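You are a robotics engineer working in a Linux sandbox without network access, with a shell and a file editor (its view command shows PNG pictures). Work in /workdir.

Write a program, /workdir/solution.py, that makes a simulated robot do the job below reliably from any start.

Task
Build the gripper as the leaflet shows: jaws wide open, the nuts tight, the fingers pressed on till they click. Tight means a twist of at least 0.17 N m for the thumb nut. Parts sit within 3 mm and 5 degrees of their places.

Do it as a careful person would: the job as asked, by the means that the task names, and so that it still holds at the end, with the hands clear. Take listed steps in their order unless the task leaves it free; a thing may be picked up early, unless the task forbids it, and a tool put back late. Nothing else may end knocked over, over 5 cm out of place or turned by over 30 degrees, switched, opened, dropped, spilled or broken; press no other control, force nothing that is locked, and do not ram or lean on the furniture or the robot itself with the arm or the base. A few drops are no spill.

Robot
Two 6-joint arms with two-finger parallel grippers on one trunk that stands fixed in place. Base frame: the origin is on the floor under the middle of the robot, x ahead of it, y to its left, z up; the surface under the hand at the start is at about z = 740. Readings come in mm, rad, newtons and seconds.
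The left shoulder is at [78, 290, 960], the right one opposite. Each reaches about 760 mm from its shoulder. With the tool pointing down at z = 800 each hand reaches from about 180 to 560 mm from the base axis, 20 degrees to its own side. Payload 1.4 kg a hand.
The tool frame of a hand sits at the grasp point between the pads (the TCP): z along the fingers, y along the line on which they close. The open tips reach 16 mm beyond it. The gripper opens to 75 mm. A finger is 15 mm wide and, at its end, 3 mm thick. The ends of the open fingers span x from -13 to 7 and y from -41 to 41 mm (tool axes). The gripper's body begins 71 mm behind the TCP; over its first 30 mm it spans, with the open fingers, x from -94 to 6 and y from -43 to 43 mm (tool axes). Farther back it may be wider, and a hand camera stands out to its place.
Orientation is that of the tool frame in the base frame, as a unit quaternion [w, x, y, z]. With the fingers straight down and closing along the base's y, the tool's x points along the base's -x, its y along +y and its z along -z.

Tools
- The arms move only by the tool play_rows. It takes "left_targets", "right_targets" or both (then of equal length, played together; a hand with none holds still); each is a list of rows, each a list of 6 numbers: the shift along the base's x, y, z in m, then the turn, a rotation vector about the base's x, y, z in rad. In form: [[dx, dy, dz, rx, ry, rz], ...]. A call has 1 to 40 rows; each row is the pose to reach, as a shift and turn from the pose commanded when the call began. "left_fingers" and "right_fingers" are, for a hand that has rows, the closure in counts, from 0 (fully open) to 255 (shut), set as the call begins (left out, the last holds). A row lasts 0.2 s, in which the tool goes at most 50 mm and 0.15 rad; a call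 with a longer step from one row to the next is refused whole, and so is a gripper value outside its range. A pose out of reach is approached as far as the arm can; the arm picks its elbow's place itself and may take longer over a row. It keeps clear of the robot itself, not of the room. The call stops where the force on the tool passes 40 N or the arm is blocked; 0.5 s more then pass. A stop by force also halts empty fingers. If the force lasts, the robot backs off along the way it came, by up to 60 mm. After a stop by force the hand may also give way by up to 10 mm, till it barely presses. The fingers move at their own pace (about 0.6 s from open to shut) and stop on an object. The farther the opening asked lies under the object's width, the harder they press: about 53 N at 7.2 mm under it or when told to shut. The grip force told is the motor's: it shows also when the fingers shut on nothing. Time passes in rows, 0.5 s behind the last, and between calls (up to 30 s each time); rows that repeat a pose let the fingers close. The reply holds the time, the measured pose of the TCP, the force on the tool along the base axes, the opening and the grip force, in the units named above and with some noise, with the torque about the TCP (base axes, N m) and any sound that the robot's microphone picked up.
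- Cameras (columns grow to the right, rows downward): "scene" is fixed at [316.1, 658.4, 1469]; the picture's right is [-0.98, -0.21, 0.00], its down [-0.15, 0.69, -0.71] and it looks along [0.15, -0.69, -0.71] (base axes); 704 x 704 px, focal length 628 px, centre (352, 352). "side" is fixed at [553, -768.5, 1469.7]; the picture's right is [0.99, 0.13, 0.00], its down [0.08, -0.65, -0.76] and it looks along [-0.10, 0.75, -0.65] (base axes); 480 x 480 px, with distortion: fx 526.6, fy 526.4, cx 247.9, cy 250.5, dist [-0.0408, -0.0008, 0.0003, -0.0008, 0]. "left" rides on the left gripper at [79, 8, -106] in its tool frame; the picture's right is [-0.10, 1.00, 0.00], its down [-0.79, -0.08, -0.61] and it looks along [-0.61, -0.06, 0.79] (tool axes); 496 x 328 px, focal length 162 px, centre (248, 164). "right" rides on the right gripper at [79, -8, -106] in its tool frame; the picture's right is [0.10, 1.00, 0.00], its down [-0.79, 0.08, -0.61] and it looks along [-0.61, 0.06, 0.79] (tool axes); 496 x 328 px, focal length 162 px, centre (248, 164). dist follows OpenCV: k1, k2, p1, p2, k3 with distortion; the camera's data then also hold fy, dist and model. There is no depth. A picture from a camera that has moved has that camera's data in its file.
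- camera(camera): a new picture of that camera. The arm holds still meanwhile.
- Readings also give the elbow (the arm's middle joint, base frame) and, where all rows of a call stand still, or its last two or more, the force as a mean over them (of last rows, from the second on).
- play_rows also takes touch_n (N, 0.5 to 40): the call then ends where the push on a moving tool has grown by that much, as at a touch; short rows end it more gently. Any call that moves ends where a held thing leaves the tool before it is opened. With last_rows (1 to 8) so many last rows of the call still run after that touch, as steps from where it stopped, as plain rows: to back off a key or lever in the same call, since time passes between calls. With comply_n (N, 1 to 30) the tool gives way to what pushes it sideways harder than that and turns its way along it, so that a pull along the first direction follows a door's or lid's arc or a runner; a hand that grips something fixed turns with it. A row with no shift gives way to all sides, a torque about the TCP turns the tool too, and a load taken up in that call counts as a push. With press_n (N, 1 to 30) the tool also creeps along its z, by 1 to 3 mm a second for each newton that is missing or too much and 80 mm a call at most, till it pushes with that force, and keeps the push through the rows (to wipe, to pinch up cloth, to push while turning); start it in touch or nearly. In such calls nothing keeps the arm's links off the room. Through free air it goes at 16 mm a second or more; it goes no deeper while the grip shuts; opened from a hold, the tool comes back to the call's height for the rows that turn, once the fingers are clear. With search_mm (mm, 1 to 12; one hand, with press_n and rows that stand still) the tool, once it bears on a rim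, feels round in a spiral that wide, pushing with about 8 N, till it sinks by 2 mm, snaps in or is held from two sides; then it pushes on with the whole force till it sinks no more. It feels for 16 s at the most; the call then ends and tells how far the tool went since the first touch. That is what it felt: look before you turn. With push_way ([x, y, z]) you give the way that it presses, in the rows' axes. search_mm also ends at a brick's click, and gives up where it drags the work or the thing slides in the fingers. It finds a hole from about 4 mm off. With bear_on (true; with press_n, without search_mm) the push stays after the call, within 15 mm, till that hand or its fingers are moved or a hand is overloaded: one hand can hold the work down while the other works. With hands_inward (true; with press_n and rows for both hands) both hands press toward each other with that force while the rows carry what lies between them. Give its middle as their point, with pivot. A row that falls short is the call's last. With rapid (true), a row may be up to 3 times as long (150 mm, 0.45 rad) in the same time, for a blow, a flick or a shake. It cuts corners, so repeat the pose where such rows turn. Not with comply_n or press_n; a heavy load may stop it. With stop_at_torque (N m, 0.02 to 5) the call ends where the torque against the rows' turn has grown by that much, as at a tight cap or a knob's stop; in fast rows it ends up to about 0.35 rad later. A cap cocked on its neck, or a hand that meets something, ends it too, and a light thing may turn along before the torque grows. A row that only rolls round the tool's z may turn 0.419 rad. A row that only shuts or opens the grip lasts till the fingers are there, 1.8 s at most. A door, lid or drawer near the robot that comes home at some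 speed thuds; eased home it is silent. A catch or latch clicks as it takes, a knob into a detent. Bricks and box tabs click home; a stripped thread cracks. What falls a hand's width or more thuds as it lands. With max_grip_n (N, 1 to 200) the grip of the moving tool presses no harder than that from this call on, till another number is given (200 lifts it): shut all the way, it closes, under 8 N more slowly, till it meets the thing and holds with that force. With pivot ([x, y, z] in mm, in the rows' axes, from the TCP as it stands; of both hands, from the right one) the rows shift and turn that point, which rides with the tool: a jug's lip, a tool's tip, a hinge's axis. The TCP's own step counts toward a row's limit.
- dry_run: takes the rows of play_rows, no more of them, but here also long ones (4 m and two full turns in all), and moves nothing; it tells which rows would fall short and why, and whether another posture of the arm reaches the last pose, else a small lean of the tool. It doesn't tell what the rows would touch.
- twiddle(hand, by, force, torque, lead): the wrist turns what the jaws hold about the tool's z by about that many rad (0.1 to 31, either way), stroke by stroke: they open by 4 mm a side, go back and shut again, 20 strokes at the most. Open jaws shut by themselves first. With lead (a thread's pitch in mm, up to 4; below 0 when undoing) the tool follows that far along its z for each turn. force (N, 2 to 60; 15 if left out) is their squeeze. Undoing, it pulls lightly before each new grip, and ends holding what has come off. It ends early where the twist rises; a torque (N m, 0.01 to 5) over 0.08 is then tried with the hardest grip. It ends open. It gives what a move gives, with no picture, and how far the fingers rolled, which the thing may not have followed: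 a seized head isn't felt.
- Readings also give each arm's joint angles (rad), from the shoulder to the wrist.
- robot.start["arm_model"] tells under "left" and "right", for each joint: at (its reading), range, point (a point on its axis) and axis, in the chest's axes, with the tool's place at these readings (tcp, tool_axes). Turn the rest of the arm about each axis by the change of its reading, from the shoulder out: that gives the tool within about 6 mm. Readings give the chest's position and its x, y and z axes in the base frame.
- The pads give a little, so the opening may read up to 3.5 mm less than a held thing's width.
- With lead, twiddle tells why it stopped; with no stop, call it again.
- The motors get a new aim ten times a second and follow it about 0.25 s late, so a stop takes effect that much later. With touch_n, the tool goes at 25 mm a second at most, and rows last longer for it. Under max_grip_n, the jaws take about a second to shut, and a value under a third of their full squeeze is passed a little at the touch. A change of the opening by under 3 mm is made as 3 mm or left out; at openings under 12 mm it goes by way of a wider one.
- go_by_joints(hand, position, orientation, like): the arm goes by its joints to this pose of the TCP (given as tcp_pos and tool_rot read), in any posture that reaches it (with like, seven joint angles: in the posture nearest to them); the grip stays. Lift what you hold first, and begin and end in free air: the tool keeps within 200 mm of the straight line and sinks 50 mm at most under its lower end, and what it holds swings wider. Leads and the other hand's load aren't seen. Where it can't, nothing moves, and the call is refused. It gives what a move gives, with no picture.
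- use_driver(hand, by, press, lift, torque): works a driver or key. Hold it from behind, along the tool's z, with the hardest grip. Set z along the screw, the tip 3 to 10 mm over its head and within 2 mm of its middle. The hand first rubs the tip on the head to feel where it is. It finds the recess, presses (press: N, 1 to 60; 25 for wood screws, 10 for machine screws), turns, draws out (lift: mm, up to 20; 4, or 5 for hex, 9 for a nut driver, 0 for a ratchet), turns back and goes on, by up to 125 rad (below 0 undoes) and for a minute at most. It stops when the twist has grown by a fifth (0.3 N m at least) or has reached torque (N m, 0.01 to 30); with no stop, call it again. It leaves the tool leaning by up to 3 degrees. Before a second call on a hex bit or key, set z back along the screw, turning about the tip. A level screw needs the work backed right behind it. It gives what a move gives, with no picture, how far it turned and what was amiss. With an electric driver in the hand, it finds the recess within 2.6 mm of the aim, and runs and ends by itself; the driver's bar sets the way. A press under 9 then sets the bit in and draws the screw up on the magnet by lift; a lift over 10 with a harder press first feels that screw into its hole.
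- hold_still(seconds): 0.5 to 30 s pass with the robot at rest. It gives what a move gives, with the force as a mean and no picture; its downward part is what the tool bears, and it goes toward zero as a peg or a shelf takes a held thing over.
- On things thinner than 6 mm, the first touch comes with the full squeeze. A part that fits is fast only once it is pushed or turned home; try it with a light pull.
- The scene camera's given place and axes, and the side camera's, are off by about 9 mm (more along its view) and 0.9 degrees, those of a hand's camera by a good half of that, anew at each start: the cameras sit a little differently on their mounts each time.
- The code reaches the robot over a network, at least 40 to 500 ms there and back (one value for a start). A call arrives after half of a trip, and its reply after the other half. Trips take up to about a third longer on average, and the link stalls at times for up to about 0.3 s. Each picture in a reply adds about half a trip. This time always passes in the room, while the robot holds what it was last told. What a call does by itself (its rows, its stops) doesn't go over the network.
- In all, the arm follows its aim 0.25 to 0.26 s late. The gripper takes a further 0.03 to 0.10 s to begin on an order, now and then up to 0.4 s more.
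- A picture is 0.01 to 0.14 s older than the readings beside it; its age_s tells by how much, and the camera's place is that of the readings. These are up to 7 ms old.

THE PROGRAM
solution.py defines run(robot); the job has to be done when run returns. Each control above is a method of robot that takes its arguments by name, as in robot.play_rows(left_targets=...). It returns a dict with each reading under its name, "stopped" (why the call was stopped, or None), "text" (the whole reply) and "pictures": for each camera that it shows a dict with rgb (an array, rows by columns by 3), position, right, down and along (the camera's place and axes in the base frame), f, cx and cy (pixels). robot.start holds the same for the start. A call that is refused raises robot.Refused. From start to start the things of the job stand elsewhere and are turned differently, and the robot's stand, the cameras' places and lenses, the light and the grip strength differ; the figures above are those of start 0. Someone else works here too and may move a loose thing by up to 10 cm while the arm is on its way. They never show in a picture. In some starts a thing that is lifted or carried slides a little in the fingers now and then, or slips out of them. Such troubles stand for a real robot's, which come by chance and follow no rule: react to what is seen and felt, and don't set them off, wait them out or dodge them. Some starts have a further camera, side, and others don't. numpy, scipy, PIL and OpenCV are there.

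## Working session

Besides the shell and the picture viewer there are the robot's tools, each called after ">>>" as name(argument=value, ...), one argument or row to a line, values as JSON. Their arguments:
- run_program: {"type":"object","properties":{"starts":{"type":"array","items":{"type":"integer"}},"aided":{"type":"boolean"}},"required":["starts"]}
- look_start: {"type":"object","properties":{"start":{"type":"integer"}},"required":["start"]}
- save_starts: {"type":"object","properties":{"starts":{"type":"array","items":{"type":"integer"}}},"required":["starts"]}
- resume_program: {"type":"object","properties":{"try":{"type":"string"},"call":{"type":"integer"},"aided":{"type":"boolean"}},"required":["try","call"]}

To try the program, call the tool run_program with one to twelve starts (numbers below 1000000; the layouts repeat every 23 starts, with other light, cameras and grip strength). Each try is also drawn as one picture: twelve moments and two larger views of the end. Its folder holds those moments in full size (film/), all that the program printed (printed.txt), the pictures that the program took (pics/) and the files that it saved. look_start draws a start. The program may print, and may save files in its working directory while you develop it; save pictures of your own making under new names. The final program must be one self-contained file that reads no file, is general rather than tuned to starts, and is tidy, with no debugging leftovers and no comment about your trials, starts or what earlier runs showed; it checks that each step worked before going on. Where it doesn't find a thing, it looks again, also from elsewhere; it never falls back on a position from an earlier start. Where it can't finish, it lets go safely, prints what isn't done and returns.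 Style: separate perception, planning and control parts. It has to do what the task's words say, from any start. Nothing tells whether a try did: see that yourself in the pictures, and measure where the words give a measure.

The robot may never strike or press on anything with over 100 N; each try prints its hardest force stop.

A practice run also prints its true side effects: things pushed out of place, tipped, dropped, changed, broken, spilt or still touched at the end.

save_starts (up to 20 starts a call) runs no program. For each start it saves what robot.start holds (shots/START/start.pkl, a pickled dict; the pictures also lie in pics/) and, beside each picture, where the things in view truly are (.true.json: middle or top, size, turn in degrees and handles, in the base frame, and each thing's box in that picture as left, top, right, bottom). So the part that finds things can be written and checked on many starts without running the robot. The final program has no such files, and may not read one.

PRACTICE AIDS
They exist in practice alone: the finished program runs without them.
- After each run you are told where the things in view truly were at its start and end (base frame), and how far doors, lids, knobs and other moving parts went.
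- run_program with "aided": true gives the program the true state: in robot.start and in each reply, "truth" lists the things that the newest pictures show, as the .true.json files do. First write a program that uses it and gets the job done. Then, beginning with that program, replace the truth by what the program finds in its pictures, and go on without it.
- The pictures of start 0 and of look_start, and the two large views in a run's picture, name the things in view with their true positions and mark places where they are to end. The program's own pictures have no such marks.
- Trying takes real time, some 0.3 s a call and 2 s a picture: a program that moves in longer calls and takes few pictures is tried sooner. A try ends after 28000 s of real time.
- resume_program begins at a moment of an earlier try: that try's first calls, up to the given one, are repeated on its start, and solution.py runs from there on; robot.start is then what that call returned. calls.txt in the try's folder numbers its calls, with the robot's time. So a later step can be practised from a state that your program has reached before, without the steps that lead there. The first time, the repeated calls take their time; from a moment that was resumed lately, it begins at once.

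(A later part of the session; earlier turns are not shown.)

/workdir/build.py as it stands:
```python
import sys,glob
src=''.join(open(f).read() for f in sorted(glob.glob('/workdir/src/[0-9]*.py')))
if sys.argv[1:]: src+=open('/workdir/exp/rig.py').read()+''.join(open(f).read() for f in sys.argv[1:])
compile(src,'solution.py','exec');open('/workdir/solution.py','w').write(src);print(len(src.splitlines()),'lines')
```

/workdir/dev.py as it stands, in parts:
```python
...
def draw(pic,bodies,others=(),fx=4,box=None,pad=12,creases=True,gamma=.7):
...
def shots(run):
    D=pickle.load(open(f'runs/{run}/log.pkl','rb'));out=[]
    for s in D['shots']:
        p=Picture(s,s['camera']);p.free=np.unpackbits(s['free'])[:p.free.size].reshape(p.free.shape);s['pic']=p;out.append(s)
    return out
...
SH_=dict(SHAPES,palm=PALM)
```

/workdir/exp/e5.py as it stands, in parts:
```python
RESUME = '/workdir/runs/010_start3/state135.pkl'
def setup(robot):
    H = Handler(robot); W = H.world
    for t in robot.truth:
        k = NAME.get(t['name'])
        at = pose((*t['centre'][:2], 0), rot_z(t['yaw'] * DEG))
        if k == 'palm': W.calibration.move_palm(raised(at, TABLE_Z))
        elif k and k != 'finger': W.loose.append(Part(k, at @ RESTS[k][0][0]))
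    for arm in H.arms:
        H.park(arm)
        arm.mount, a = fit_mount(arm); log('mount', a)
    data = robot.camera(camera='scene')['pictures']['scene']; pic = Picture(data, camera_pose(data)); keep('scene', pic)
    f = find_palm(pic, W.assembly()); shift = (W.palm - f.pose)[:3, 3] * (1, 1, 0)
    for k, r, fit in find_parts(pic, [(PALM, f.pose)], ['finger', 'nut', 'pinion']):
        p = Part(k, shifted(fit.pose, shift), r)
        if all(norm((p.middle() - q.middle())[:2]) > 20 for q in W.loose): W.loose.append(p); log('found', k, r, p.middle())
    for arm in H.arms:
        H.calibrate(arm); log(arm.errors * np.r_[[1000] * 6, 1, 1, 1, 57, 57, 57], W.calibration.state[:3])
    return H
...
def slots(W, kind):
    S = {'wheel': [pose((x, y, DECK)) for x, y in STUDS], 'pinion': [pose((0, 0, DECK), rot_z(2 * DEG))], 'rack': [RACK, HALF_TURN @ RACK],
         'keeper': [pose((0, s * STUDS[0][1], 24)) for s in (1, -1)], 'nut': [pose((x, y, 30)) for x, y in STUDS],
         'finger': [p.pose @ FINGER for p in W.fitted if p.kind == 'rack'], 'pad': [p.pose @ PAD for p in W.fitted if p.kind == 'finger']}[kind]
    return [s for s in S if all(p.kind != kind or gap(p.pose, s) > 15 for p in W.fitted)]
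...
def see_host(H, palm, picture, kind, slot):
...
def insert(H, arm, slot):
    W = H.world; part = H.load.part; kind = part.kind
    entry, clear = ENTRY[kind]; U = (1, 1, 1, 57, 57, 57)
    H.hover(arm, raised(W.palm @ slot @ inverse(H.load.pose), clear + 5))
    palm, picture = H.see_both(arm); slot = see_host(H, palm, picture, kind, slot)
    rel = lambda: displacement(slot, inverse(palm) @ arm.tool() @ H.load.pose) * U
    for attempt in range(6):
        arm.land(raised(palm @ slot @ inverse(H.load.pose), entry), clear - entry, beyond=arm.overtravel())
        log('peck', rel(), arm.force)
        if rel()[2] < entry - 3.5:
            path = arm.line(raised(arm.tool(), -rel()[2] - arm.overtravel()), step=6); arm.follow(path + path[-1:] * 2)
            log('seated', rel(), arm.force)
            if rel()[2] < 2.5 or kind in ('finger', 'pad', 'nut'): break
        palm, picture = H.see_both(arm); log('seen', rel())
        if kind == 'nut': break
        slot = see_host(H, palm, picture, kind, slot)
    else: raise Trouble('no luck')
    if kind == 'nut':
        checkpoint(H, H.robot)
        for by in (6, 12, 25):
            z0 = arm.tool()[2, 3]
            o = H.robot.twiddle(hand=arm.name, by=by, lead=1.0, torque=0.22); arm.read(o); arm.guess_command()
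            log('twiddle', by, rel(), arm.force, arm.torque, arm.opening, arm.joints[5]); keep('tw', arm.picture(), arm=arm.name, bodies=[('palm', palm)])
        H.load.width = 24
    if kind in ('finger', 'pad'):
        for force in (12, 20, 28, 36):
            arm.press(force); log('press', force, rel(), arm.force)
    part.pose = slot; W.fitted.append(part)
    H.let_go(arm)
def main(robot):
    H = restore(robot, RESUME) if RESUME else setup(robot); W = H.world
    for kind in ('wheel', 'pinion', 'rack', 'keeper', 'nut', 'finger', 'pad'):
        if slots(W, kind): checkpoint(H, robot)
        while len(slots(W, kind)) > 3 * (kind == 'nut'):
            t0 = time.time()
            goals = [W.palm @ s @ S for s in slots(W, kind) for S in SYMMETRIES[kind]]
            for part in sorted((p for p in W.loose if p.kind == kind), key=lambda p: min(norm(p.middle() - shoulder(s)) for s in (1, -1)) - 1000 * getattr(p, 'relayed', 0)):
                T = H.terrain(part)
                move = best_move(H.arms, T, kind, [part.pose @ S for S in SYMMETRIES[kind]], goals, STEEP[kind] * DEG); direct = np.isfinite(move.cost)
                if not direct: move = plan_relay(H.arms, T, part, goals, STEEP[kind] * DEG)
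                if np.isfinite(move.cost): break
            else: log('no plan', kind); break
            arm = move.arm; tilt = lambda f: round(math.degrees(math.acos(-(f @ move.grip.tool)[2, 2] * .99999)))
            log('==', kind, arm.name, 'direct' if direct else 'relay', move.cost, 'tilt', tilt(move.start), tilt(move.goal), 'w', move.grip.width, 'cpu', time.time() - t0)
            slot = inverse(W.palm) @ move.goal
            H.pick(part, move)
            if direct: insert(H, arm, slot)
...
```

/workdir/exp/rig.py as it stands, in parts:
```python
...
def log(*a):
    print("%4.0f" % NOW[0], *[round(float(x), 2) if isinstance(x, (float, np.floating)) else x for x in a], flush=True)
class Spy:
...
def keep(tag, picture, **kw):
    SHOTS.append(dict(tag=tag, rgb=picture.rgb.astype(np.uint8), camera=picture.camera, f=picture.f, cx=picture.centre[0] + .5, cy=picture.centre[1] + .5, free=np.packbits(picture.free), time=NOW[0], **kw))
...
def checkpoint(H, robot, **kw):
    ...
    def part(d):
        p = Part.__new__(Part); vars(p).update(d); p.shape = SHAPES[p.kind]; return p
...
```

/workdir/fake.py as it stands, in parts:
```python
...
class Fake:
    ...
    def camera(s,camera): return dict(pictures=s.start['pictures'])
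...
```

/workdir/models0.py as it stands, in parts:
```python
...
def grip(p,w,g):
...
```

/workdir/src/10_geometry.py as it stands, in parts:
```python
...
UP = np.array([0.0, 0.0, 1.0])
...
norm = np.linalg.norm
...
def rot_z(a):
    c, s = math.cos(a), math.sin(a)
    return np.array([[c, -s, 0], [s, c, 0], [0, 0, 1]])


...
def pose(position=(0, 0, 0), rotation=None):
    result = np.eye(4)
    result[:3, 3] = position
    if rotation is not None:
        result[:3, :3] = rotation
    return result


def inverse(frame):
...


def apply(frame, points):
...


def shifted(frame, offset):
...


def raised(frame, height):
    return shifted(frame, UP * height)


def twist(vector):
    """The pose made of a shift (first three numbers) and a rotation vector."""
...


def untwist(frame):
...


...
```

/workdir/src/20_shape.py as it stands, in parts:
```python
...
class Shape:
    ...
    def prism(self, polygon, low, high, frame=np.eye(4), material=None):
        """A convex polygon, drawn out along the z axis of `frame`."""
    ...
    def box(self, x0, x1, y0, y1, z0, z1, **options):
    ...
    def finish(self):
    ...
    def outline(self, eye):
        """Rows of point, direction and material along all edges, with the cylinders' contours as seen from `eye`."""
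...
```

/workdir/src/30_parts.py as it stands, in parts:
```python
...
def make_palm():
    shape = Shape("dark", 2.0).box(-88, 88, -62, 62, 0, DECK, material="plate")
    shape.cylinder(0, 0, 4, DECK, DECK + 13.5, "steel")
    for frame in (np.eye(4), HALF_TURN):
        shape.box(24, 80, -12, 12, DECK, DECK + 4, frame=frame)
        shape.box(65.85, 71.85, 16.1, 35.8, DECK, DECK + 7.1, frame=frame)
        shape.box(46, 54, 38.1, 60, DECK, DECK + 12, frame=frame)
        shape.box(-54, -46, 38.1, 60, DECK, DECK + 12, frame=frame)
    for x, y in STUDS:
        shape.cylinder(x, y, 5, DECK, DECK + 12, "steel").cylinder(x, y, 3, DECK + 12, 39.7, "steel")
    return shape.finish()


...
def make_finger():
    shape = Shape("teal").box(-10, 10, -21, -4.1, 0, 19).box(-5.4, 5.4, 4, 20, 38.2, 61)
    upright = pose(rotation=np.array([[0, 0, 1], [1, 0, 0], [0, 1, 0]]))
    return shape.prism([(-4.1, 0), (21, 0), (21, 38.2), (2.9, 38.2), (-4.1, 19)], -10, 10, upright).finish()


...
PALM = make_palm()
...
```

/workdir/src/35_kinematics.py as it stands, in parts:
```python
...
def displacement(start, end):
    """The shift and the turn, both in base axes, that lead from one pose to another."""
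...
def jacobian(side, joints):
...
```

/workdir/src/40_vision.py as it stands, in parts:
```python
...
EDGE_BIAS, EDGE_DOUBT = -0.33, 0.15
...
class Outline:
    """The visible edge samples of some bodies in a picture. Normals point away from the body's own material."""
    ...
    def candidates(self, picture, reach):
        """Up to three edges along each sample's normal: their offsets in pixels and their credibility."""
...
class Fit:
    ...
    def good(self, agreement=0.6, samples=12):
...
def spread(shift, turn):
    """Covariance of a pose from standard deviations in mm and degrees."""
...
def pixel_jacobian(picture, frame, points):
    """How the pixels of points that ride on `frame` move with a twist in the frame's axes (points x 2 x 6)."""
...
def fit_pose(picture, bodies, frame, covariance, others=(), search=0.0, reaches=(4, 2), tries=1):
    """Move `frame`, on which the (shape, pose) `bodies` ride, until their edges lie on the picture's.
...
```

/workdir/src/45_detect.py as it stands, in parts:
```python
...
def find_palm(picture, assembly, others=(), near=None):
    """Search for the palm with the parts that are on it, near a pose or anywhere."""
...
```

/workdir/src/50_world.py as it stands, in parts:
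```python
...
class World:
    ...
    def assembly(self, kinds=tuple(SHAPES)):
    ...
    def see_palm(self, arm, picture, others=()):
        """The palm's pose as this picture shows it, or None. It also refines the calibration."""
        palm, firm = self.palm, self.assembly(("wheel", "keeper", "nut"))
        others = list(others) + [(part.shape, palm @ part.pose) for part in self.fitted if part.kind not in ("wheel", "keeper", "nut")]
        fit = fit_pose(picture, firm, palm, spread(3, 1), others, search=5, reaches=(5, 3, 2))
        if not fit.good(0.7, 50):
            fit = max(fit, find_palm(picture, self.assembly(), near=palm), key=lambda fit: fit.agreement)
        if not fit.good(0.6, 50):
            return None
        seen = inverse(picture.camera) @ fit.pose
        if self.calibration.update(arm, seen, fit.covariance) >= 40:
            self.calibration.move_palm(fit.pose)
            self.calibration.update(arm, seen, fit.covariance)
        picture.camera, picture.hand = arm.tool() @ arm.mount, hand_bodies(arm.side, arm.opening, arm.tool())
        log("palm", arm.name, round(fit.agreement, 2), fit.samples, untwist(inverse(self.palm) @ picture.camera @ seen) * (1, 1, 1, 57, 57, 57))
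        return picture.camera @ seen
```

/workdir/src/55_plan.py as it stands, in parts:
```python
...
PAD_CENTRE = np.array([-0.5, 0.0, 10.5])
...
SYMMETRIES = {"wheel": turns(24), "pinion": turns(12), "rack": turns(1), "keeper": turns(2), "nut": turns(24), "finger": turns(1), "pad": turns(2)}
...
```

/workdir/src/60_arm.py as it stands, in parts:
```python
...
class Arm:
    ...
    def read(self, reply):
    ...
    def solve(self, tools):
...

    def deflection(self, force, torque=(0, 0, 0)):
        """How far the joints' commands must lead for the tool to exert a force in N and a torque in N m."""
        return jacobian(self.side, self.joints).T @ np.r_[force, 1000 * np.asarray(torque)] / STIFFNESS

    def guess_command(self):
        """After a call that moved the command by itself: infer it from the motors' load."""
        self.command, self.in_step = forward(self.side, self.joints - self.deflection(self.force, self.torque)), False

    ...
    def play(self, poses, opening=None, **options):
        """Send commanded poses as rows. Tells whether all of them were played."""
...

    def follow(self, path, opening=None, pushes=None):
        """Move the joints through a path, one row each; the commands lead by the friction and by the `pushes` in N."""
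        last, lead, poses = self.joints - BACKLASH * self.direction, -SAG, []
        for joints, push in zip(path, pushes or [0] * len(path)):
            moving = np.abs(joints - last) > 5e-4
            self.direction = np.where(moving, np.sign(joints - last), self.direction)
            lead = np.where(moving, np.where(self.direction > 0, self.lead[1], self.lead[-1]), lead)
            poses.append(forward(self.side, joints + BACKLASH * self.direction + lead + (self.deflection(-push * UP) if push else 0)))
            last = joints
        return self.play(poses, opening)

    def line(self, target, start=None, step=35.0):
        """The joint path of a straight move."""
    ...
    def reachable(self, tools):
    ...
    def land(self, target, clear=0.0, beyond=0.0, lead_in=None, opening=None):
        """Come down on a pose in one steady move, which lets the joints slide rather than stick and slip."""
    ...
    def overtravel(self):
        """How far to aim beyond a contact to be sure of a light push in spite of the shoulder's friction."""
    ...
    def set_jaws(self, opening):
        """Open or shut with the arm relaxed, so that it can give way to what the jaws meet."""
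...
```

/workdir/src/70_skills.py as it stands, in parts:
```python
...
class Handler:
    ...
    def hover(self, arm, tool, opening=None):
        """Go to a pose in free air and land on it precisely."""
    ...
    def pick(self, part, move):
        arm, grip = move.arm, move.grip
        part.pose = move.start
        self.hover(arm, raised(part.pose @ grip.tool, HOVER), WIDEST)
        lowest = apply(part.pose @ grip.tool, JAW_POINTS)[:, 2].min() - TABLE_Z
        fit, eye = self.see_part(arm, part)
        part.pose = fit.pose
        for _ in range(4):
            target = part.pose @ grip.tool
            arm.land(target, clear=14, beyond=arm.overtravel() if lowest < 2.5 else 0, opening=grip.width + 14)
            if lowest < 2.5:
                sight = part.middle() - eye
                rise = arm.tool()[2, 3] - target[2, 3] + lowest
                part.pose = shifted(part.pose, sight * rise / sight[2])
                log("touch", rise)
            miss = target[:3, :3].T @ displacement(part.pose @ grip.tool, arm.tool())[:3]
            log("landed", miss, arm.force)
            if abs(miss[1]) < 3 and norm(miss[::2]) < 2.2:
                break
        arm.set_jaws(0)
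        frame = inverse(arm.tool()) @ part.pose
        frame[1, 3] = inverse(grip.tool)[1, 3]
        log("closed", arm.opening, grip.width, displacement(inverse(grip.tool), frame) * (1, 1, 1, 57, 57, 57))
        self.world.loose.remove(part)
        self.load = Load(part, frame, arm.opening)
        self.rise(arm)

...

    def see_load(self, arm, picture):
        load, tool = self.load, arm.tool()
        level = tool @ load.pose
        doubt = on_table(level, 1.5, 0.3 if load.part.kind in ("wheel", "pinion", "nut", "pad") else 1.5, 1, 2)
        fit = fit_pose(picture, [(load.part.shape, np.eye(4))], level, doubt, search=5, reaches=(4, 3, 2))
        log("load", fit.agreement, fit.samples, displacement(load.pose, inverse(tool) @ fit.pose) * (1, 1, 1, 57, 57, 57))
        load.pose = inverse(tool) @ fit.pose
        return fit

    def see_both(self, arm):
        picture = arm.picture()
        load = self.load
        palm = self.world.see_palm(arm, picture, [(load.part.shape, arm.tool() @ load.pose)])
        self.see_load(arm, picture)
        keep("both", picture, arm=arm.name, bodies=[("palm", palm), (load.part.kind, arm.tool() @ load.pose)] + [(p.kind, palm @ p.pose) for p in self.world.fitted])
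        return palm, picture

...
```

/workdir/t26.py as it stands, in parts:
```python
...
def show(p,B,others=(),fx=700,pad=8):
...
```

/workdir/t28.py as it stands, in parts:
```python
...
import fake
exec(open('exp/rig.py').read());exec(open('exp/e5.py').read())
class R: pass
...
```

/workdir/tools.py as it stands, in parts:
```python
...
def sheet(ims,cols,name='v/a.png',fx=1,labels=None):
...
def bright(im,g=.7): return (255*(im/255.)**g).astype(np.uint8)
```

>>> resume_program(
  try="010_start3",
  call=135,
  aided=true,
)

```text
start 3: the program ran to its end; ended at 587 s after 75 calls; force stops 0; side effects: gr finger0 is still touched; picture: runs/013_start3/film.png
truly, at the start (base frame, mm): gripper palm middle [346.0, 68.0, 760.0], turned 115.0 degrees; pinion middle [686.0, -38.0, 746.0], turned 114.0 degrees; toothed rack middle [620.0, 256.0, 757.0], turned 32.0 degrees; finger pad middle [468.0, 259.0, 753.0], turned 78.0 degrees; keeper strip middle [506.0, -174.0, 752.0], turned -102.0 degrees; toothed rack middle [386.0, 435.0, 757.0], turned -172.0 degrees; finger pad middle [579.0, 27.0, 753.0], turned -158.0 degrees; keeper strip middle [566.0, -187.0, 752.0], turned -102.0 degrees; guide wheel middle [364.0, -98.0, 746.0], turned -42.0 degrees; guide wheel middle [483.0, -6.0, 746.0], turned 60.0 degrees; guide wheel middle [672.0, -197.0, 746.0], turned -150.0 degrees; guide wheel middle [537.0, -56.0, 746.0], turned -101.0 degrees; gripper finger middle [539.0, 130.0, 750.0], turned 27.0 degrees; gripper finger middle [681.0, 36.0, 750.0], turned -164.0 degrees; thumb nut middle [628.0, -380.0, 747.0], turned 79.0 degrees; thumb nut middle [255.0, -152.0, 747.0], turned 79.0 degrees
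truly, at the end (base frame, mm): gripper palm middle [346.0, 68.0, 760.0], turned 115.0 degrees; pinion middle [346.0, 68.0, 758.0], turned -155.0 degrees; toothed rack middle [321.0, 66.0, 769.0], turned -65.0 degrees; finger pad middle [468.0, 259.0, 753.0], turned 78.0 degrees; keeper strip middle [305.0, 49.0, 768.0], turned -65.0 degrees; toothed rack middle [369.0, 79.0, 769.0], turned 115.0 degrees; finger pad middle [579.0, 27.0, 753.0], turned -158.0 degrees; keeper strip middle [388.0, 88.0, 768.0], turned -65.0 degrees; guide wheel middle [400.0, 63.0, 758.0], turned -143.0 degrees; guide wheel middle [377.0, 112.0, 758.0], turned -21.0 degrees; gripper finger middle [378.0, 34.0, 818.0], turned 119.0 degrees; gripper finger middle [681.0, 36.0, 750.0], turned -164.0 degrees; thumb nut middle [628.0, -380.0, 747.0], turned 79.0 degrees; thumb nut middle [262.0, 78.0, 750.0], turned 94.0 degrees; thumb nut middle [269.0, -76.0, 747.0], turned 144.0 degrees; thumb nut middle [495.0, -383.0, 747.0], turned -124.0 degrees
.39]
 540 landed [-0.54  0.34 -0.83] [0.5 0.1 1.4]
 542 closed 19.2 20 [ 0.75  0.    0.89 -0.07 -0.04  0.09]
 548 hover [ 0.03  0.47 -0.28  0.11 -0.12 -0.02] [ 0.64 -1.36  3.44 -4.85 -0.14  1.06]
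 548 palm right 0.68 538 [ 0.68  1.29 -0.97  0.67  0.26 -0.1 ]
 548 load 0.74 142 [ 0.16 -1.13 -1.2   0.75 -1.05  2.89]
 548 host rack 0.44 99 [ 7.88  0.12  0.03 -0.02 -0.06 -0.03]
 559 peck [ 0.92  0.38 16.63 -0.07 -0.01  0.25] [1.3 0.6 8.3]
 559 palm right 0.71 535 [ 0.82  1.31 -1.36  0.81  0.11 -0.09]
 559 load 0.8 167 [-0.08 -0.06  0.84 -0.17  0.39  1.41]
 559 seen [ 0.63  0.42 16.4   0.12 -0.16 -1.14]
 559 host rack 0.53 87 [-0.02 -0.06  0.03  0.01 -0.04 -0.01]
 564 peck [ 0.09 -0.6  16.23 -0.1   0.23  0.01] [ 1.8  2.1 10.3]
 564 palm right 0.7 535 [ 0.69  1.23 -1.24  0.8   0.12 -0.04]
 564 load 0.8 169 [-0.07 -0.02  0.25  0.06  0.16  0.03]
 564 seen [ 0.03 -0.56 15.94 -0.    0.26 -0.06]
 564 host rack 0.51 87 [ 0.07  0.06  0.02  0.   -0.04  0.  ]
 568 peck [ 0.09  0.96 16.16  0.07  0.14  0.02] [0.1 0.3 6.8]
 568 palm right 0.7 532 [ 0.57  0.97 -1.19  0.47  0.12 -0.18]
 568 load 0.77 170 [ 0.   -0.01  0.07 -0.01  0.03  0.11]
 568 seen [ 0.12  0.8  16.05  0.4   0.09  0.06]
 568 host rack 0.47 86 [ 0.11  0.01  0.01 -0.   -0.02 -0.  ]
 577 peck [ 0.62 -0.07 15.92 -0.05 -0.07  0.02] [0.5 1.1 7.6]
 577 palm right 0.72 530 [ 0.29  0.89 -1.13  0.52  0.12 -0.07]
 577 load 0.76 170 [-0.07 -0.17  0.06  0.14 -0.01  0.21]
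 577 seen [ 0.66  0.03 15.88 -0.15  0.03 -0.3 ]
 577 host rack 0.53 83 [-0.06 -0.09  0.02  0.01 -0.02  0.03]
 582 peck [-0.15  1.78 15.85  0.13  0.08  0.05] [-1.1 -1.3  5.9]
 582 palm right 0.71 527 [ 0.31  1.12 -1.08  0.51  0.19 -0.03]
 582 load 0.78 169 [ 0.05  0.1  -0.09 -0.1  -0.02 -0.2 ]
 582 seen [-0.2   1.6  15.89  0.09 -0.1   0.22]
 582 host rack 0.48 85 [-0.03 -0.07  0.02  0.   -0.03  0.03]
 586 peck [ 0.46 -0.41 15.91  0.15  0.07  0.21] [2.2 2.2 9.5]
 586 palm right 0.72 534 [ 0.36  0.75 -1.08  0.59  0.06 -0.05]
 586 load 0.78 170 [-0.07 -0.01  0.03 -0.01 -0.03 -0.11]
 586 seen [ 0.47 -0.06 16.05  0.    0.18  0.33]
 586 host rack 0.55 86 [0.11 0.01 0.02 0.   0.   0.11]
Traceback (most recent call last):
  File "solution.py", line 1447, in run
    try: main(Spy(robot))
         ~~~~^^^^^^^^^^^^
  File "solution.py", line 1509, in main
    if direct: insert(H, arm, slot)
               ~~~~~~^^^^^^^^^^^^^^
  File "solution.py", line 1479, in insert
    else: raise Trouble('no luck')
          ^^^^^^^^^^^^^^^^^^^^^^^^
<run_path>.Trouble: no luck
```

```bash
cd /workdir && cut -c1-230 runs/013_start3/printed.txt | sed -n '12,62p'; python3 - <<'E'
from dev import *
from t26 import show
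S=shots('013_start3');print([s['tag'] for s in S])
ims=[]
for s in S:
    if s['tag']=='tw' or (s['tag']=='both' and s['bodies'][1][0]=='nut'):
        ims.append(cv2.resize(bright(s['pic'].rgb[40:200,150:340]),None,fx=2.6,fy=2.6,interpolation=cv2.INTER_CUBIC))
sheet(ims,3)
E
```

```text
 395 == keeper right direct 1.92 tilt 10 10 w 31 cpu 0.03
 400 hover [-0.5  -0.69 -2.24 -0.09  0.26  0.08] [-0.88  5.58 -2.09  1.65 -0.26 -2.29]
 400 part keeper 0.9 147 [-6.23 -4.43 -0.88 -0.57  0.18 -0.24]
 404 landed [-0.27 -0.17 -1.4 ] [ 0.4 -0.3  0.1]
 406 closed 29.4 31 [ 0.42  0.    2.64 -0.39 -0.05  0.16]
 412 hover [-0.71  0.49  0.32 -0.1  -0.07  0.05] [ 2.38  0.   -1.19  1.49 -2.15  1.38]
 412 palm right 0.82 391 [ 0.16  0.04  0.2   0.85 -0.33  0.21]
 412 load 0.87 126 [ 2.26  0.12  1.53 -0.23  0.28 -0.09]
 416 peck [-0.68  1.02  3.28 -0.08  0.4   0.05] [-1.3 -0.6  0.1]
 418 seated [-1.12 -0.03  0.54 -0.37  0.54  0.04] [0.46 0.73 8.28]
 422 checkpoint 158
 422 == nut right direct 0.02 tilt 0 0 w 24 cpu 0.04
 427 hover [-0.4  -1.44 -2.27 -0.39  0.32  0.13] [-1.76  9.93  0.16 -1.35 -1.36 -4.  ]
 427 part nut 0.87 90 [-11.06  -0.64  -1.62   0.04  -0.03   0.  ]
 431 touch 0.55
 431 landed [ 1.7   1.62 -0.  ] [-0.5  0.2 11.1]
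 433 closed 22.4 24 [-1.5   0.    0.75  0.28 -0.85 -0.01]
 440 hover [-0.73  1.71  0.68  0.11 -0.22  0.14] [ 4.2  -0.16 -3.22 -0.34 -2.31  1.76]
 440 palm right 0.75 356 [ 1.29  1.03 -0.21 -0.33 -0.48  0.46]
 440 load 0.41 54 [-5.89  0.34 -0.25  0.04  0.45  0.01]
 443 peck [0.41 1.85 9.35 0.11 0.07 0.  ] [-0.8 -1.1  8. ]
 443 palm right 0.84 302 [ 1.4   1.2  -0.51 -0.11 -0.39  0.36]
 443 load 0.25 63 [0.98 1.22 0.05 0.13 0.02 0.  ]
 443 seen [ 0.53  3.09  9.59 -0.11  0.18  0.09]
 443 checkpoint 167
 467 STOP twiddle the grip shut on nothing
 467 call 168 twiddle {'fingers rolled': 1.745, 'strokes': 2}
 467 twiddle 6 [ 8.88 -3.49 13.35  0.17  1.31 82.44] [0.07 0.34 0.36] [-0.05 -0.02  0.01] 0.0 -1.32
 470 STOP twiddle the jaws are shut, and hold nothing
 470 call 170 twiddle {'fingers rolled': 0.0, 'strokes': 0}
 470 twiddle 12 [ 8.79 -3.44 13.26  0.19  1.31 82.44] [0.21 0.23 0.28] [-0.01  0.01  0.  ] 0.0 -1.32
 474 STOP twiddle the jaws are shut, and hold nothing
 474 call 172 twiddle {'fingers rolled': 0.0, 'strokes': 0}
 474 twiddle 25 [ 8.74 -3.3  13.17  0.22  1.31 82.44] [-0.04  0.15  0.08] [ 0.01  0.   -0.01] 0.0 -1.32
 478 checkpoint 175
 478 == finger left relay 8.52 tilt 35 55 w 16 cpu 0.52
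 492 hover [ 1.9   1.05  2.32  0.67 -0.42  0.08] [-0.45 -5.43 -5.53  2.47 12.01 -2.35]
 492 part finger 0.89 199 [-3.56 -2.6  -0.83  0.04  0.11 -0.47]
 496 landed [ 4.01 -6.45 -5.65] [-0.8  0.2  1.7]
 499 landed [ 1.91 -3.95 -3.08] [-2.   0.2  1.8]
 502 landed [ 1.2  -2.6  -1.84] [-2.5 -0.4  1.4]
 505 landed [ 1.63 -2.26 -1.09] [-3.4 -0.2 -0.1]
 507 closed 15.1 16 [-2.69  0.    0.96 -0.55  0.37 -0.73]
 516 hover [-1.84  0.03 -1.86  0.57  0.48 -0.07] [-2.65  2.72 -7.01 17.8   0.05 -2.5 ]
 516 load 0.98 167 [1.77 0.85 0.78 0.09 0.16 1.43]
 520 put [ 5.36 -7.65  1.73 -1.74 -1.42 -0.  ]
 523 == finger right direct 0.11 tilt 5 5 w 20 cpu 0.03
 537 hover [ 0.39 -0.72 -0.62  0.12  0.23 -0.29] [-3.93  3.74 -3.47  2.46  3.62  1.43]
 537 part finger 0.92 132 [-5.09 -2.36 -1.22  0.03  0.1   0.39]
 540 landed [-0.54  0.34 -0.83] [0.5 0.1 1.4]
 542 closed 19.2 20 [ 0.75  0.    0.89 -0.07 -0.04  0.09]
['part', 'both', 'part', 'both', 'part', 'both', 'both', 'tw', 'tw', 'tw', 'part', 'load', 'part', 'both', 'both', 'both', 'both', 'both', 'both', 'both']
```

View /workdir/v/a.png

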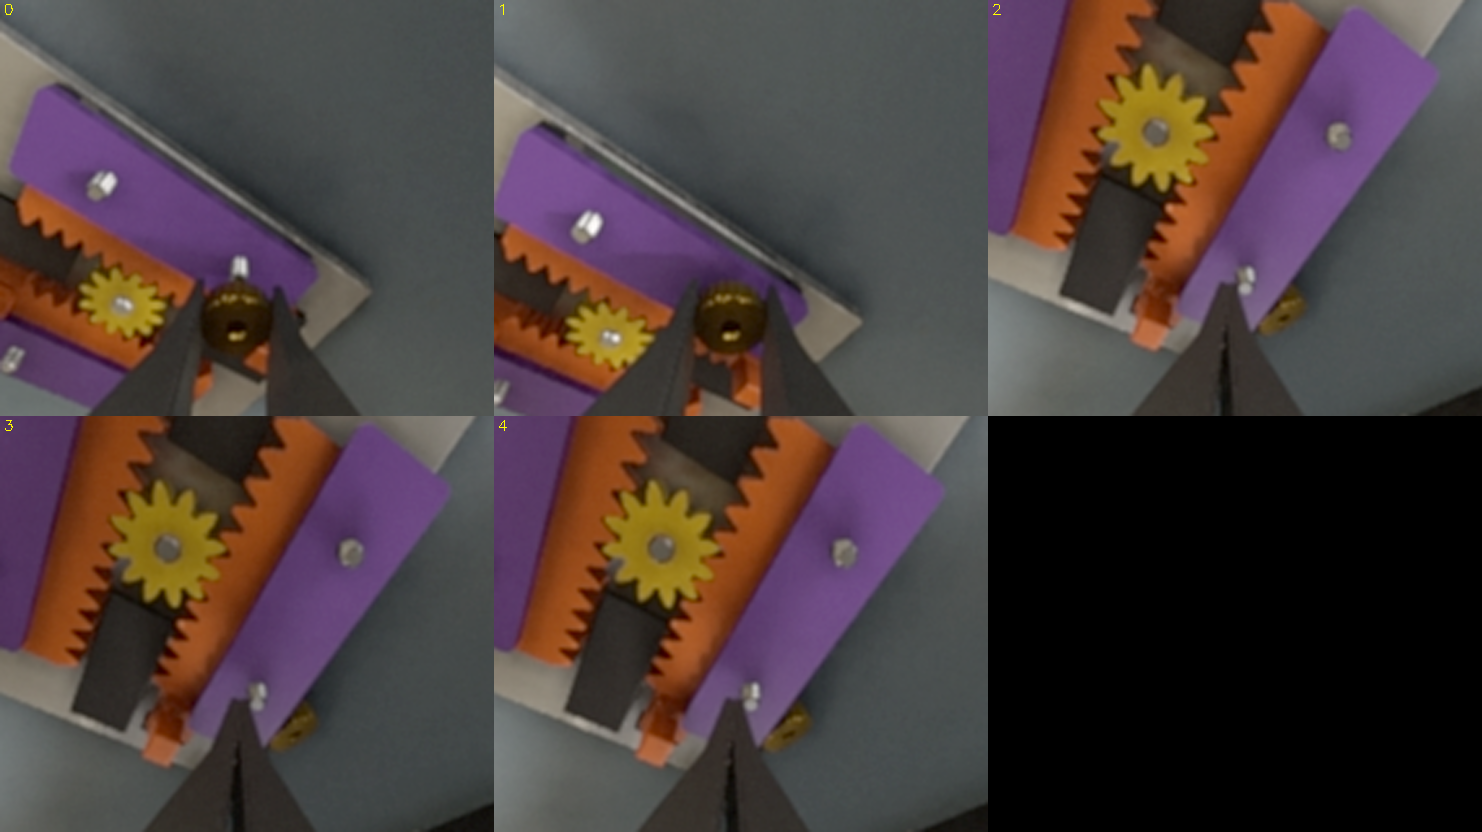

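```bash
cd /workdir && python3 - <<'E'
from dev import *
from t26 import show
S=shots('013_start3')
ims=[]
s=S[4];ims.append(show(s['pic'],[(SH_['nut'],s['bodies'][0][1])],fx=480))
s=S[5];f=s['bodies'][1][1];ims.append(show(s['pic'],[(SH_['nut'],f)],fx=480))
tx=s['pic'].camera[:3,3]-f[:3,3];tx[2]=0;tx/=norm(tx)
ims.append(show(s['pic'],[(SH_['nut'],shifted(f,tx*5.9))],fx=480))
s=S[13];B=[(SH_[k],f) for k,f in s['bodies']]
ims.append(draw(s['pic'],B,fx=2.4,box=(150,0,350,200)))
s=S[-1];B=[(SH_[k],f) for k,f in s['bodies']]
ims.append(draw(s['pic'],B,fx=2.4,box=(150,0,350,200)))
ims.append(cv2.resize(bright(s['pic'].rgb[0:200,150:350]),None,fx=2.4,fy=2.4,interpolation=cv2.INTER_CUBIC))
sheet(ims,3)
E
```

```text
(no output)
```

View /workdir/v/a.png

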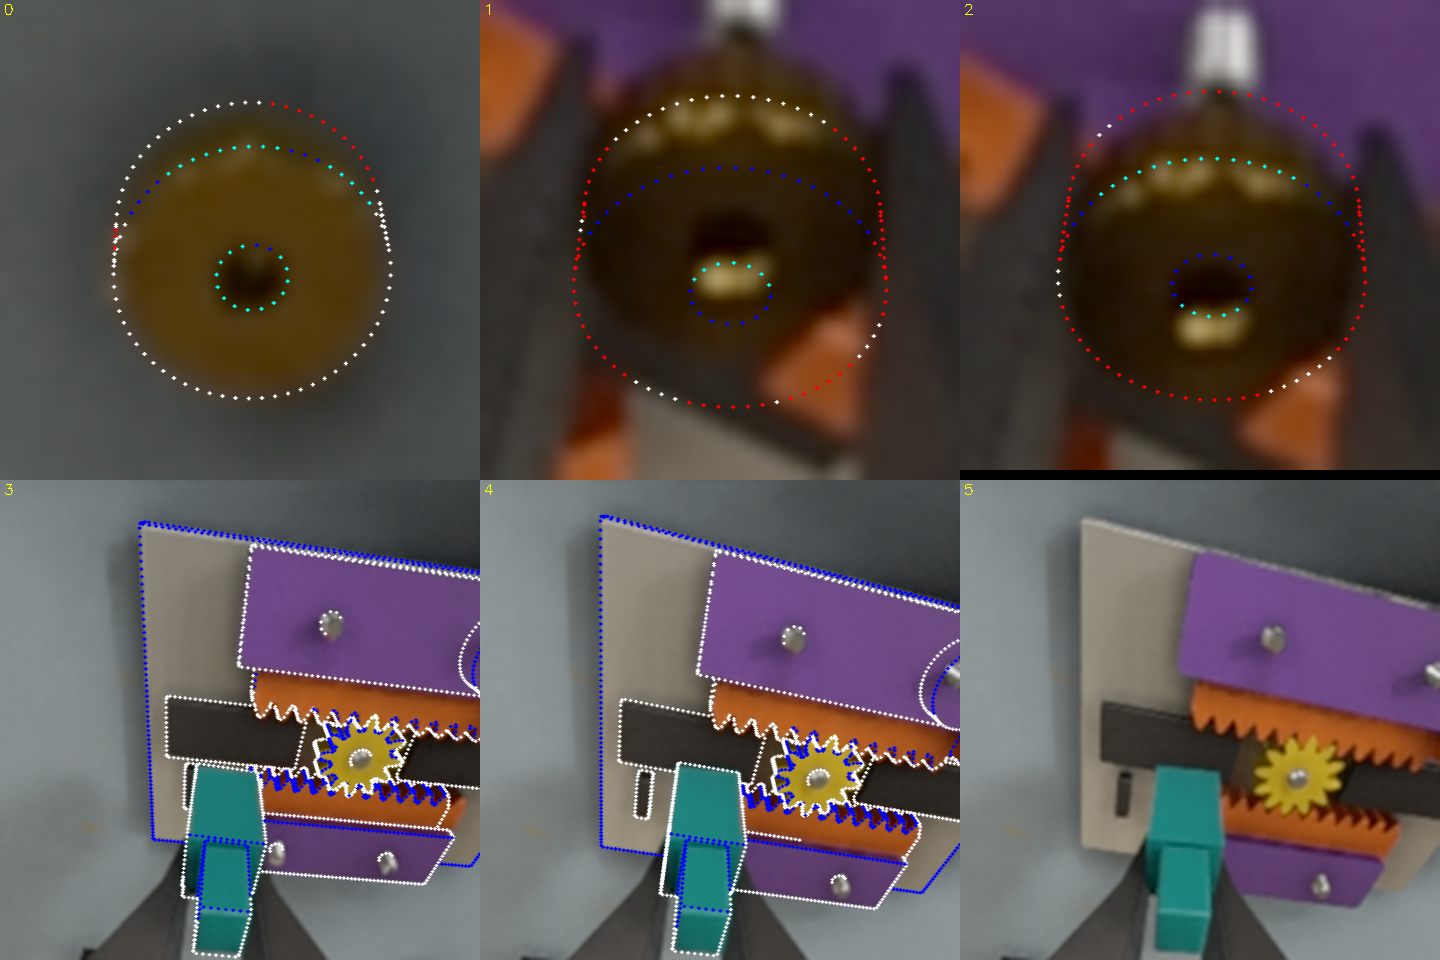

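```bash
cd /workdir && cat > refit.py <<'E'
from dev import *
_count=Shape._count
def frozen(make,P0):
    C=[]
    def rec(s,l,sp): C.append(_count(s,l,sp));return C[-1]
    Shape._count=rec;make(**P0);Shape._count=_count
    def mk(P):
        it=iter(C);Shape._count=lambda s,l,sp:next(it)
        try: return make(**P)
        finally: Shape._count=_count
    return mk
def refit(make,P0,S,its=3,pin=(),prior=.5,doubt=None):
    """make(**P)->[(shape,offset)]; S=[[pic,frame,others]]"""
    mk=frozen(make,P0);P=dict(P0)
    def pts(B,p,f): return [apply(o,s.outline(apply(inverse(f@o),p.camera[:3,3]))[:,:3]) for s,o in B]
    for it in range(its):
        B0=mk(P);Bs=[mk(dict(P,**{k:P[k]+.1})) for k in P]
        H=np.diag([1e6 if k in pin else prior for k in P]);g=np.zeros(len(P));ag=[]
        for e in S:
            p,f,oth=e;fit=fit_pose(p,B0,f,doubt or spread(3,1.5),oth,reaches=(3,2));f=e[1]=fit.pose;ag.append(fit.agreement)
            o=Outline(p,[(s,f@x) for s,x in B0],oth,True);n=np.arange(len(o));pl,sc=o.candidates(p,2);b=(sc/(1+pl**2)).argmax(1);r=pl[n,b];w=sc[n,b]/(1+(r/.9)**2)**2*o.weight
            J=np.einsum('nij,ni->nj',pixel_jacobian(p,f,o.points),o.normals)
            p0=pts(B0,p,f);Jm=[]
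            for B in Bs:
                p1=pts(B,p,f);Jm.append([J[i,:3]@(p1[a][min(c,len(p1[a])-1)]-p0[a][c])*10 if len(p1[a])==len(p0[a]) else 0 for i,(a,c) in enumerate(o.index)])
            Jm=np.array(Jm).T
            A=np.c_[J,o.contour];Hn=A.T@(A*w[:,None])+np.diag([1e-3]*3+[3]*3+[40]);Bm=A.T@(Jm*w[:,None]);r=r-EDGE_BIAS*o.contour
            H=H+Jm.T@(Jm*w[:,None])-Bm.T@np.linalg.solve(Hn,Bm);g+=Jm.T@(w*r)-Bm.T@np.linalg.solve(Hn,A.T@(w*r))
        d=np.linalg.solve(H,g);P={k:P[k]+x for k,x in zip(P,d)}
        print('%.3f'%np.mean(ag),' '.join('%s %.2f'%kv for kv in P.items()))
    return P,mk(P)
E
cat > t30.py <<'E'
from refit import *
from t26 import show
def make(kz,kt,kl,kw,ky):
    k=Shape("purple",2.).box(-kl,kl,-kw,kw,0,kt).finish()
    return [(PALM,np.eye(4)),(k,pose((0,ky,kz))),(k,pose((0,-ky,kz)))]
_c=Shape._count
S=[]
for s in shots('013_start3'):
    if s['tag']=='both' and sum(k=='keeper' for k,_ in s['bodies'][2:])==2:
        s['pic'].free[150:,150:350]=0
        S.append([s['pic'],s['bodies'][0][1],[(SH_[k],f) for k,f in s['bodies'][1:] if k in('rack','pinion','finger','wheel')]])
print(len(S));P,B=refit(make,dict(kz=24,kt=6,kl=54,kw=15.5,ky=46.25),S,4)
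sheet([show(p,[(s,f@o) for s,o in B],oth) for p,f,oth in (S[0],S[2])],2)
E
python3 t30.py; grep -h -A12 '"keeper strip"' shots/3/pics/000_scene.true.json | tr -d ' \n' | cut -c1-400
```

```text
9
0.813 kz 24.47 kt 6.03 kl 54.34 kw 15.70 ky 45.90
0.838 kz 24.76 kt 5.95 kl 54.45 kw 15.76 ky 45.78
0.831 kz 24.86 kt 5.93 kl 54.48 kw 15.78 ky 45.73
0.826 kz 24.90 kt 5.93 kl 54.48 kw 15.78 ky 45.70
{"time_s":0.0,"things":[{"name":"gripperpalm","centre":[346.0,68.0,760.0],"size":[176.0,124.0,40.0],"yaw":115.0,"tilt":0,"foot_top_z":[740.0,780.0],"box":[343,328,477,435]},{"name":"pinion","centre":[686.0,-38.0,746.0],"size":[35.0,35.0,12.0],"yaw":114.0,"tilt":0,"foot_top_z":[740.0,752.0],"box":[169,293,194,313]},{"name":"toothedrack","centre":[620.0,256.0,757.0],"size":[112.0,24.0,35.0],"yaw":32
```

View /workdir/v/a.png

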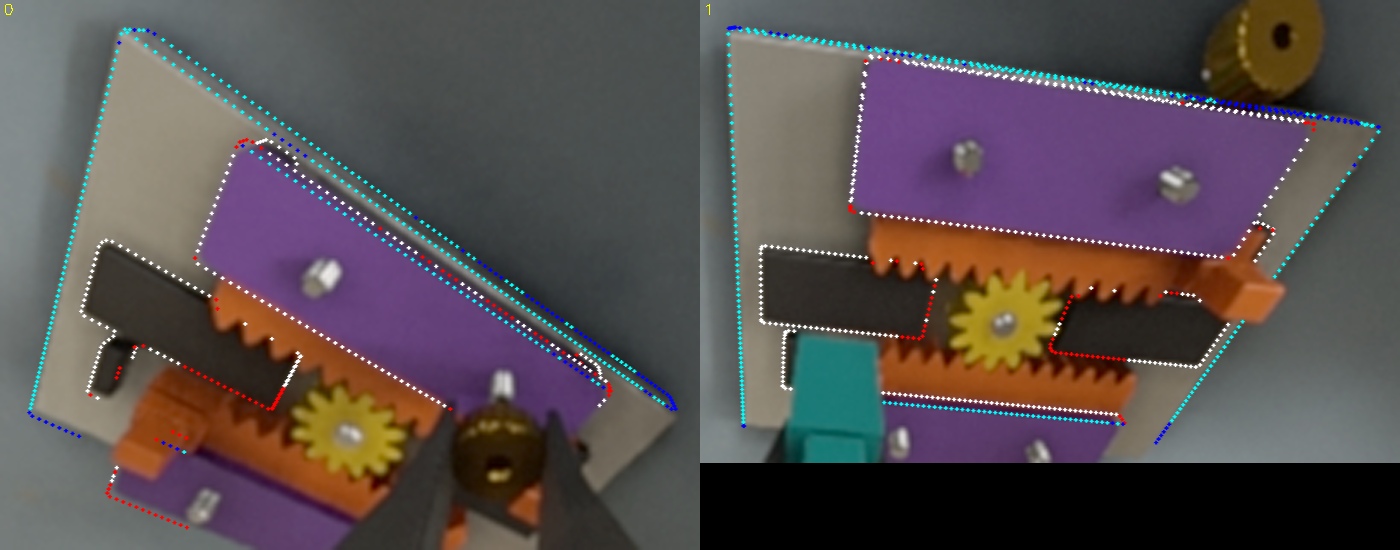

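```bash
cd /workdir && cat > t31.py <<'E'
from refit import *
from t26 import show
def make(w,y0,y1,y2,y4,h1,h2,tw,t0,t1,h):
    shape = Shape("teal").box(-w, w, y0, y1, 0, h1).box(-tw, tw, t0, t1, h2, h)
    upright = pose(rotation=np.array([[0, 0, 1], [1, 0, 0], [0, 1, 0]]))
    return [(shape.prism([(y1, 0), (y2, 0), (y2, h2), (y4, h2), (y1, h1)], -w, w, upright).finish(),np.eye(4))]
S=[]
for s in shots('013_start3'):
    b=[f for k,f in s['bodies'] if k=='finger']
    if b: S.append([s['pic'],b[0],[]])
S=S[:4]+S[-1:]
P,B=refit(make,dict(w=10,y0=-21,y1=-4.1,y2=21,y4=2.9,h1=19,h2=38.2,tw=5.4,t0=4,t1=20,h=61),S,4,pin=('y2','h'))
sheet([show(p,[(s,f@o) for s,o in B],oth,fx=460) for p,f,oth in S],3)
E
python3 t31.py
```

```text
0.835 w 10.20 y0 -21.27 y1 -4.57 y2 21.00 y4 2.81 h1 19.22 h2 38.31 tw 5.72 t0 3.81 t1 20.05 h 61.00
0.868 w 10.28 y0 -21.38 y1 -4.70 y2 21.00 y4 2.82 h1 19.30 h2 38.41 tw 5.88 t0 3.78 t1 20.11 h 61.00
0.879 w 10.33 y0 -21.44 y1 -4.73 y2 21.00 y4 2.83 h1 19.34 h2 38.49 tw 5.98 t0 3.77 t1 20.14 h 61.00
0.882 w 10.35 y0 -21.45 y1 -4.74 y2 21.00 y4 2.85 h1 19.37 h2 38.52 tw 6.10 t0 3.75 t1 20.21 h 61.00
```

View /workdir/v/a.png

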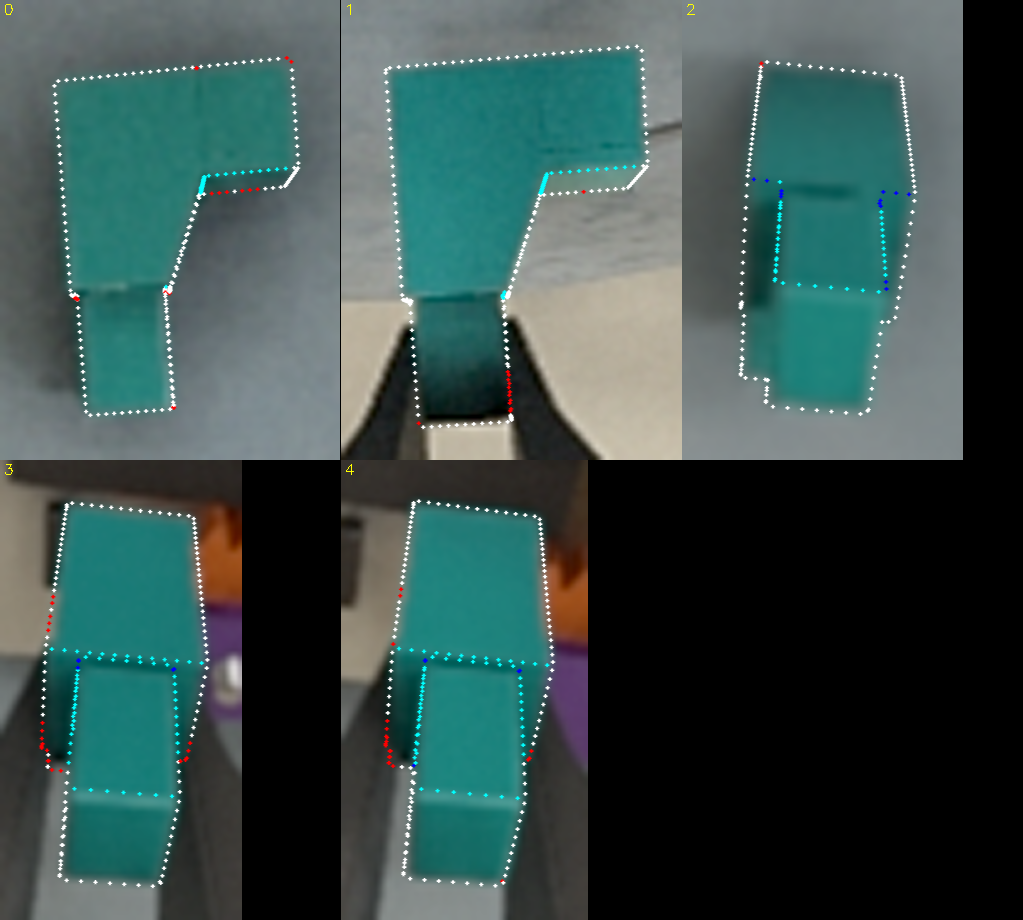

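```bash
cd /workdir && python3 - <<'E'
s=open('src/30_parts.py').read().replace(".box(-5.4, 5.4, 4, 20, 38.2, 61)",".box(-5.8, 5.8, 4, 20, 38.2, 61)").replace("shape.box(65.85, 71.85, 16.1, 35.8,","shape.box(65.8, 72, 16.25, 35.75,");open('src/30_parts.py','w').write(s)
s=open('src/60_arm.py').read()
s=s.replace('''    def deflection(self, force, torque=(0, 0, 0)):
        """How far the joints' commands must lead for the tool to exert a force in N and a torque in N m."""
        return jacobian(self.side, self.joints).T''','''    def deflection(self, joints, force, torque=(0, 0, 0)):
        """How far the joints' commands must lead for the tool to exert a force in N and a torque in N m."""
        return jacobian(self.side, joints).T''').replace("self.deflection(self.force, self.torque)","self.deflection(self.joints, self.force, self.torque)").replace("self.deflection(-push * UP)","self.deflection(joints, -push * UP)")
s=s.replace("def follow(self, path, opening=None, pushes=None):","def follow(self, path, opening=None, pushes=None, **options):").replace("return self.play(poses, opening)","return self.play(poses, opening, **options)")
open('src/60_arm.py','w').write(s)
s=open('src/50_world.py').read()
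old=s[s.index("        palm, firm = self.palm"):s.index("        seen = inverse(picture.camera)")]
new='''        palm, others = self.palm, list(others)
        fit = fit_pose(picture, self.assembly(), palm, spread(3, 1), others, search=5, reaches=(5, 3))
        if not fit.good(0.6, 50):
            fit = max(fit, find_palm(picture, self.assembly(), others, near=palm), key=lambda fit: fit.agreement)
        if not fit.good(0.55, 50):
            return None
        others += [(part.shape, fit.pose @ part.pose) for part in self.fitted if part.kind != "wheel"]
        fit = fit_pose(picture, self.assembly(("wheel",)), fit.pose, spread(1.5, 0.7), others, reaches=(3, 2, 2))
'''
s=s.replace(old,new);open('src/50_world.py','w').write(s)
s=open('src/70_skills.py').read()
s=s.replace('''        frame = inverse(arm.tool()) @ part.pose
        frame[1, 3] = inverse(grip.tool)[1, 3]
''','''        frame = inverse(grip.tool @ twist(untwist(inverse(part.pose @ grip.tool) @ arm.tool()) * (1, 0, 1, 0, 1, 0)))
''')
old=s[s.index("    def see_load("):s.index("    def see_both(")]
new='''    def see_load(self, arm, picture):
        load, tool = self.load, arm.tool()
        flat = load.part.kind in ("wheel", "pinion", "nut", "pad")
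        pads = tool @ pose(PAD_CENTRE)
        doubt = spread((1.2, 0.25, 0.4 if flat else 1.5), (0.3, 1.0, 0.3))
        fit = fit_pose(picture, [(load.part.shape, inverse(pose(PAD_CENTRE)) @ load.pose)], pads, doubt, reaches=(3, 2, 2))
        log("load", fit.agreement, fit.samples, untwist(inverse(pads) @ fit.pose) * (1, 1, 1, 57, 57, 57))
        if fit.good(0.7):
            load.pose = inverse(tool) @ fit.pose @ inverse(pose(PAD_CENTRE)) @ load.pose
        return fit

'''
s=s.replace(old,new)
s=s.replace('''(0.3, 1.0, 0.3))''','''(0.3, 1.0, 0.3))''')
open('src/70_skills.py','w').write(s)
s=open('exp/e5.py').read()
s=s.replace("RESUME = '/workdir/runs/010_start3/state135.pkl'","RESUME = '/workdir/runs/013_start3/state158.pkl'")
s=s.replace("STUDS[0][1], 24))","STUDS[0][1], 24.7))").replace("pose((x, y, 30))","pose((x, y, 30.7))")
old=s[s.index("    H.hover(arm, raised(W.palm @ slot"):s.index("    if kind in ('finger', 'pad'):")]
new='''    if kind == 'nut':
        slot = min((slot @ t for t in SYMMETRIES[kind]), key=lambda s: abs(np.nan_to_num(arm.solve(W.palm @ s @ inverse(H.load.pose))[5], nan=9) + 1.6)); entry = 9
        H.see_load(arm, arm.picture())
    H.hover(arm, raised(W.palm @ slot @ inverse(H.load.pose), clear + 5))
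    palm, picture = H.see_both(arm); slot = see_host(H, palm, picture, kind, slot)
    rel = lambda: displacement(slot, inverse(palm) @ arm.tool() @ H.load.pose) * U
    for attempt in range(3 if kind == 'nut' else 4):
        arm.land(raised(palm @ slot @ inverse(H.load.pose), entry), clear - entry, beyond=arm.overtravel())
        log('peck', rel(), arm.force)
        if rel()[2] < entry - 3.5:
            path = arm.line(raised(arm.tool(), -rel()[2] - arm.overtravel()), step=6); arm.follow(path + path[-1:] * 2)
            log('seated', rel(), arm.force)
            if rel()[2] < 2.5 or kind in ('finger', 'pad', 'nut'): break
        palm, picture = H.see_both(arm); log('seen', rel())
        if kind == 'nut' and rel()[2] < entry - 1.2: break
        slot = see_host(H, palm, picture, kind, slot)
    if kind == 'nut':
        checkpoint(H, H.robot)
        def spin(angle, push, **kw):
            T = arm.tool(); c = (T @ H.load.pose)[:3, 3]; n = 1 + int(abs(angle) / .135)
            path = arm.reachable([pose(c - UP * a / 6.28 * (push > 0), rot_z(-a)) @ pose(-c) @ T for a in np.linspace(0, angle, n + 1)[1:]])
            arm.follow(path + path[-1:], pushes=[push] * (len(path) + 1), **kw); log('spin', angle, rel(), arm.force, arm.torque, arm.opening, arm.joints[5])
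        for i in range(3):
            spin(1.6, 6); spin(1.6, 6); arm.set_jaws(34); keep('tw', arm.picture(), arm=arm.name, bodies=[('palm', palm)])
            spin(-3.2, 0); arm.set_jaws(0); log('shut', arm.opening, rel())
        checkpoint(H, H.robot)
        for by in (6, 12, 31, 31):
            o = H.robot.twiddle(hand=arm.name, by=by, lead=1.0, torque=0.22); arm.read(o); arm.guess_command()
            log('twiddle', by, rel(), arm.force, arm.torque, arm.opening, arm.joints[5]); keep('tw', arm.picture(), arm=arm.name, bodies=[('palm', palm)])
            if arm.stopped: break
        H.load.width = 24
'''
s=s.replace(old,new)
s=s.replace("W = H.world\n    for kind in ('wheel',","W = H.world\n    for p in W.fitted:\n        if p.kind == 'keeper': p.pose[2, 3] = 24.7\n    for kind in ('wheel',")
open('exp/e5.py','w').write(s)
E
python3 build.py exp/e5.py
```

```text
1524 lines
```

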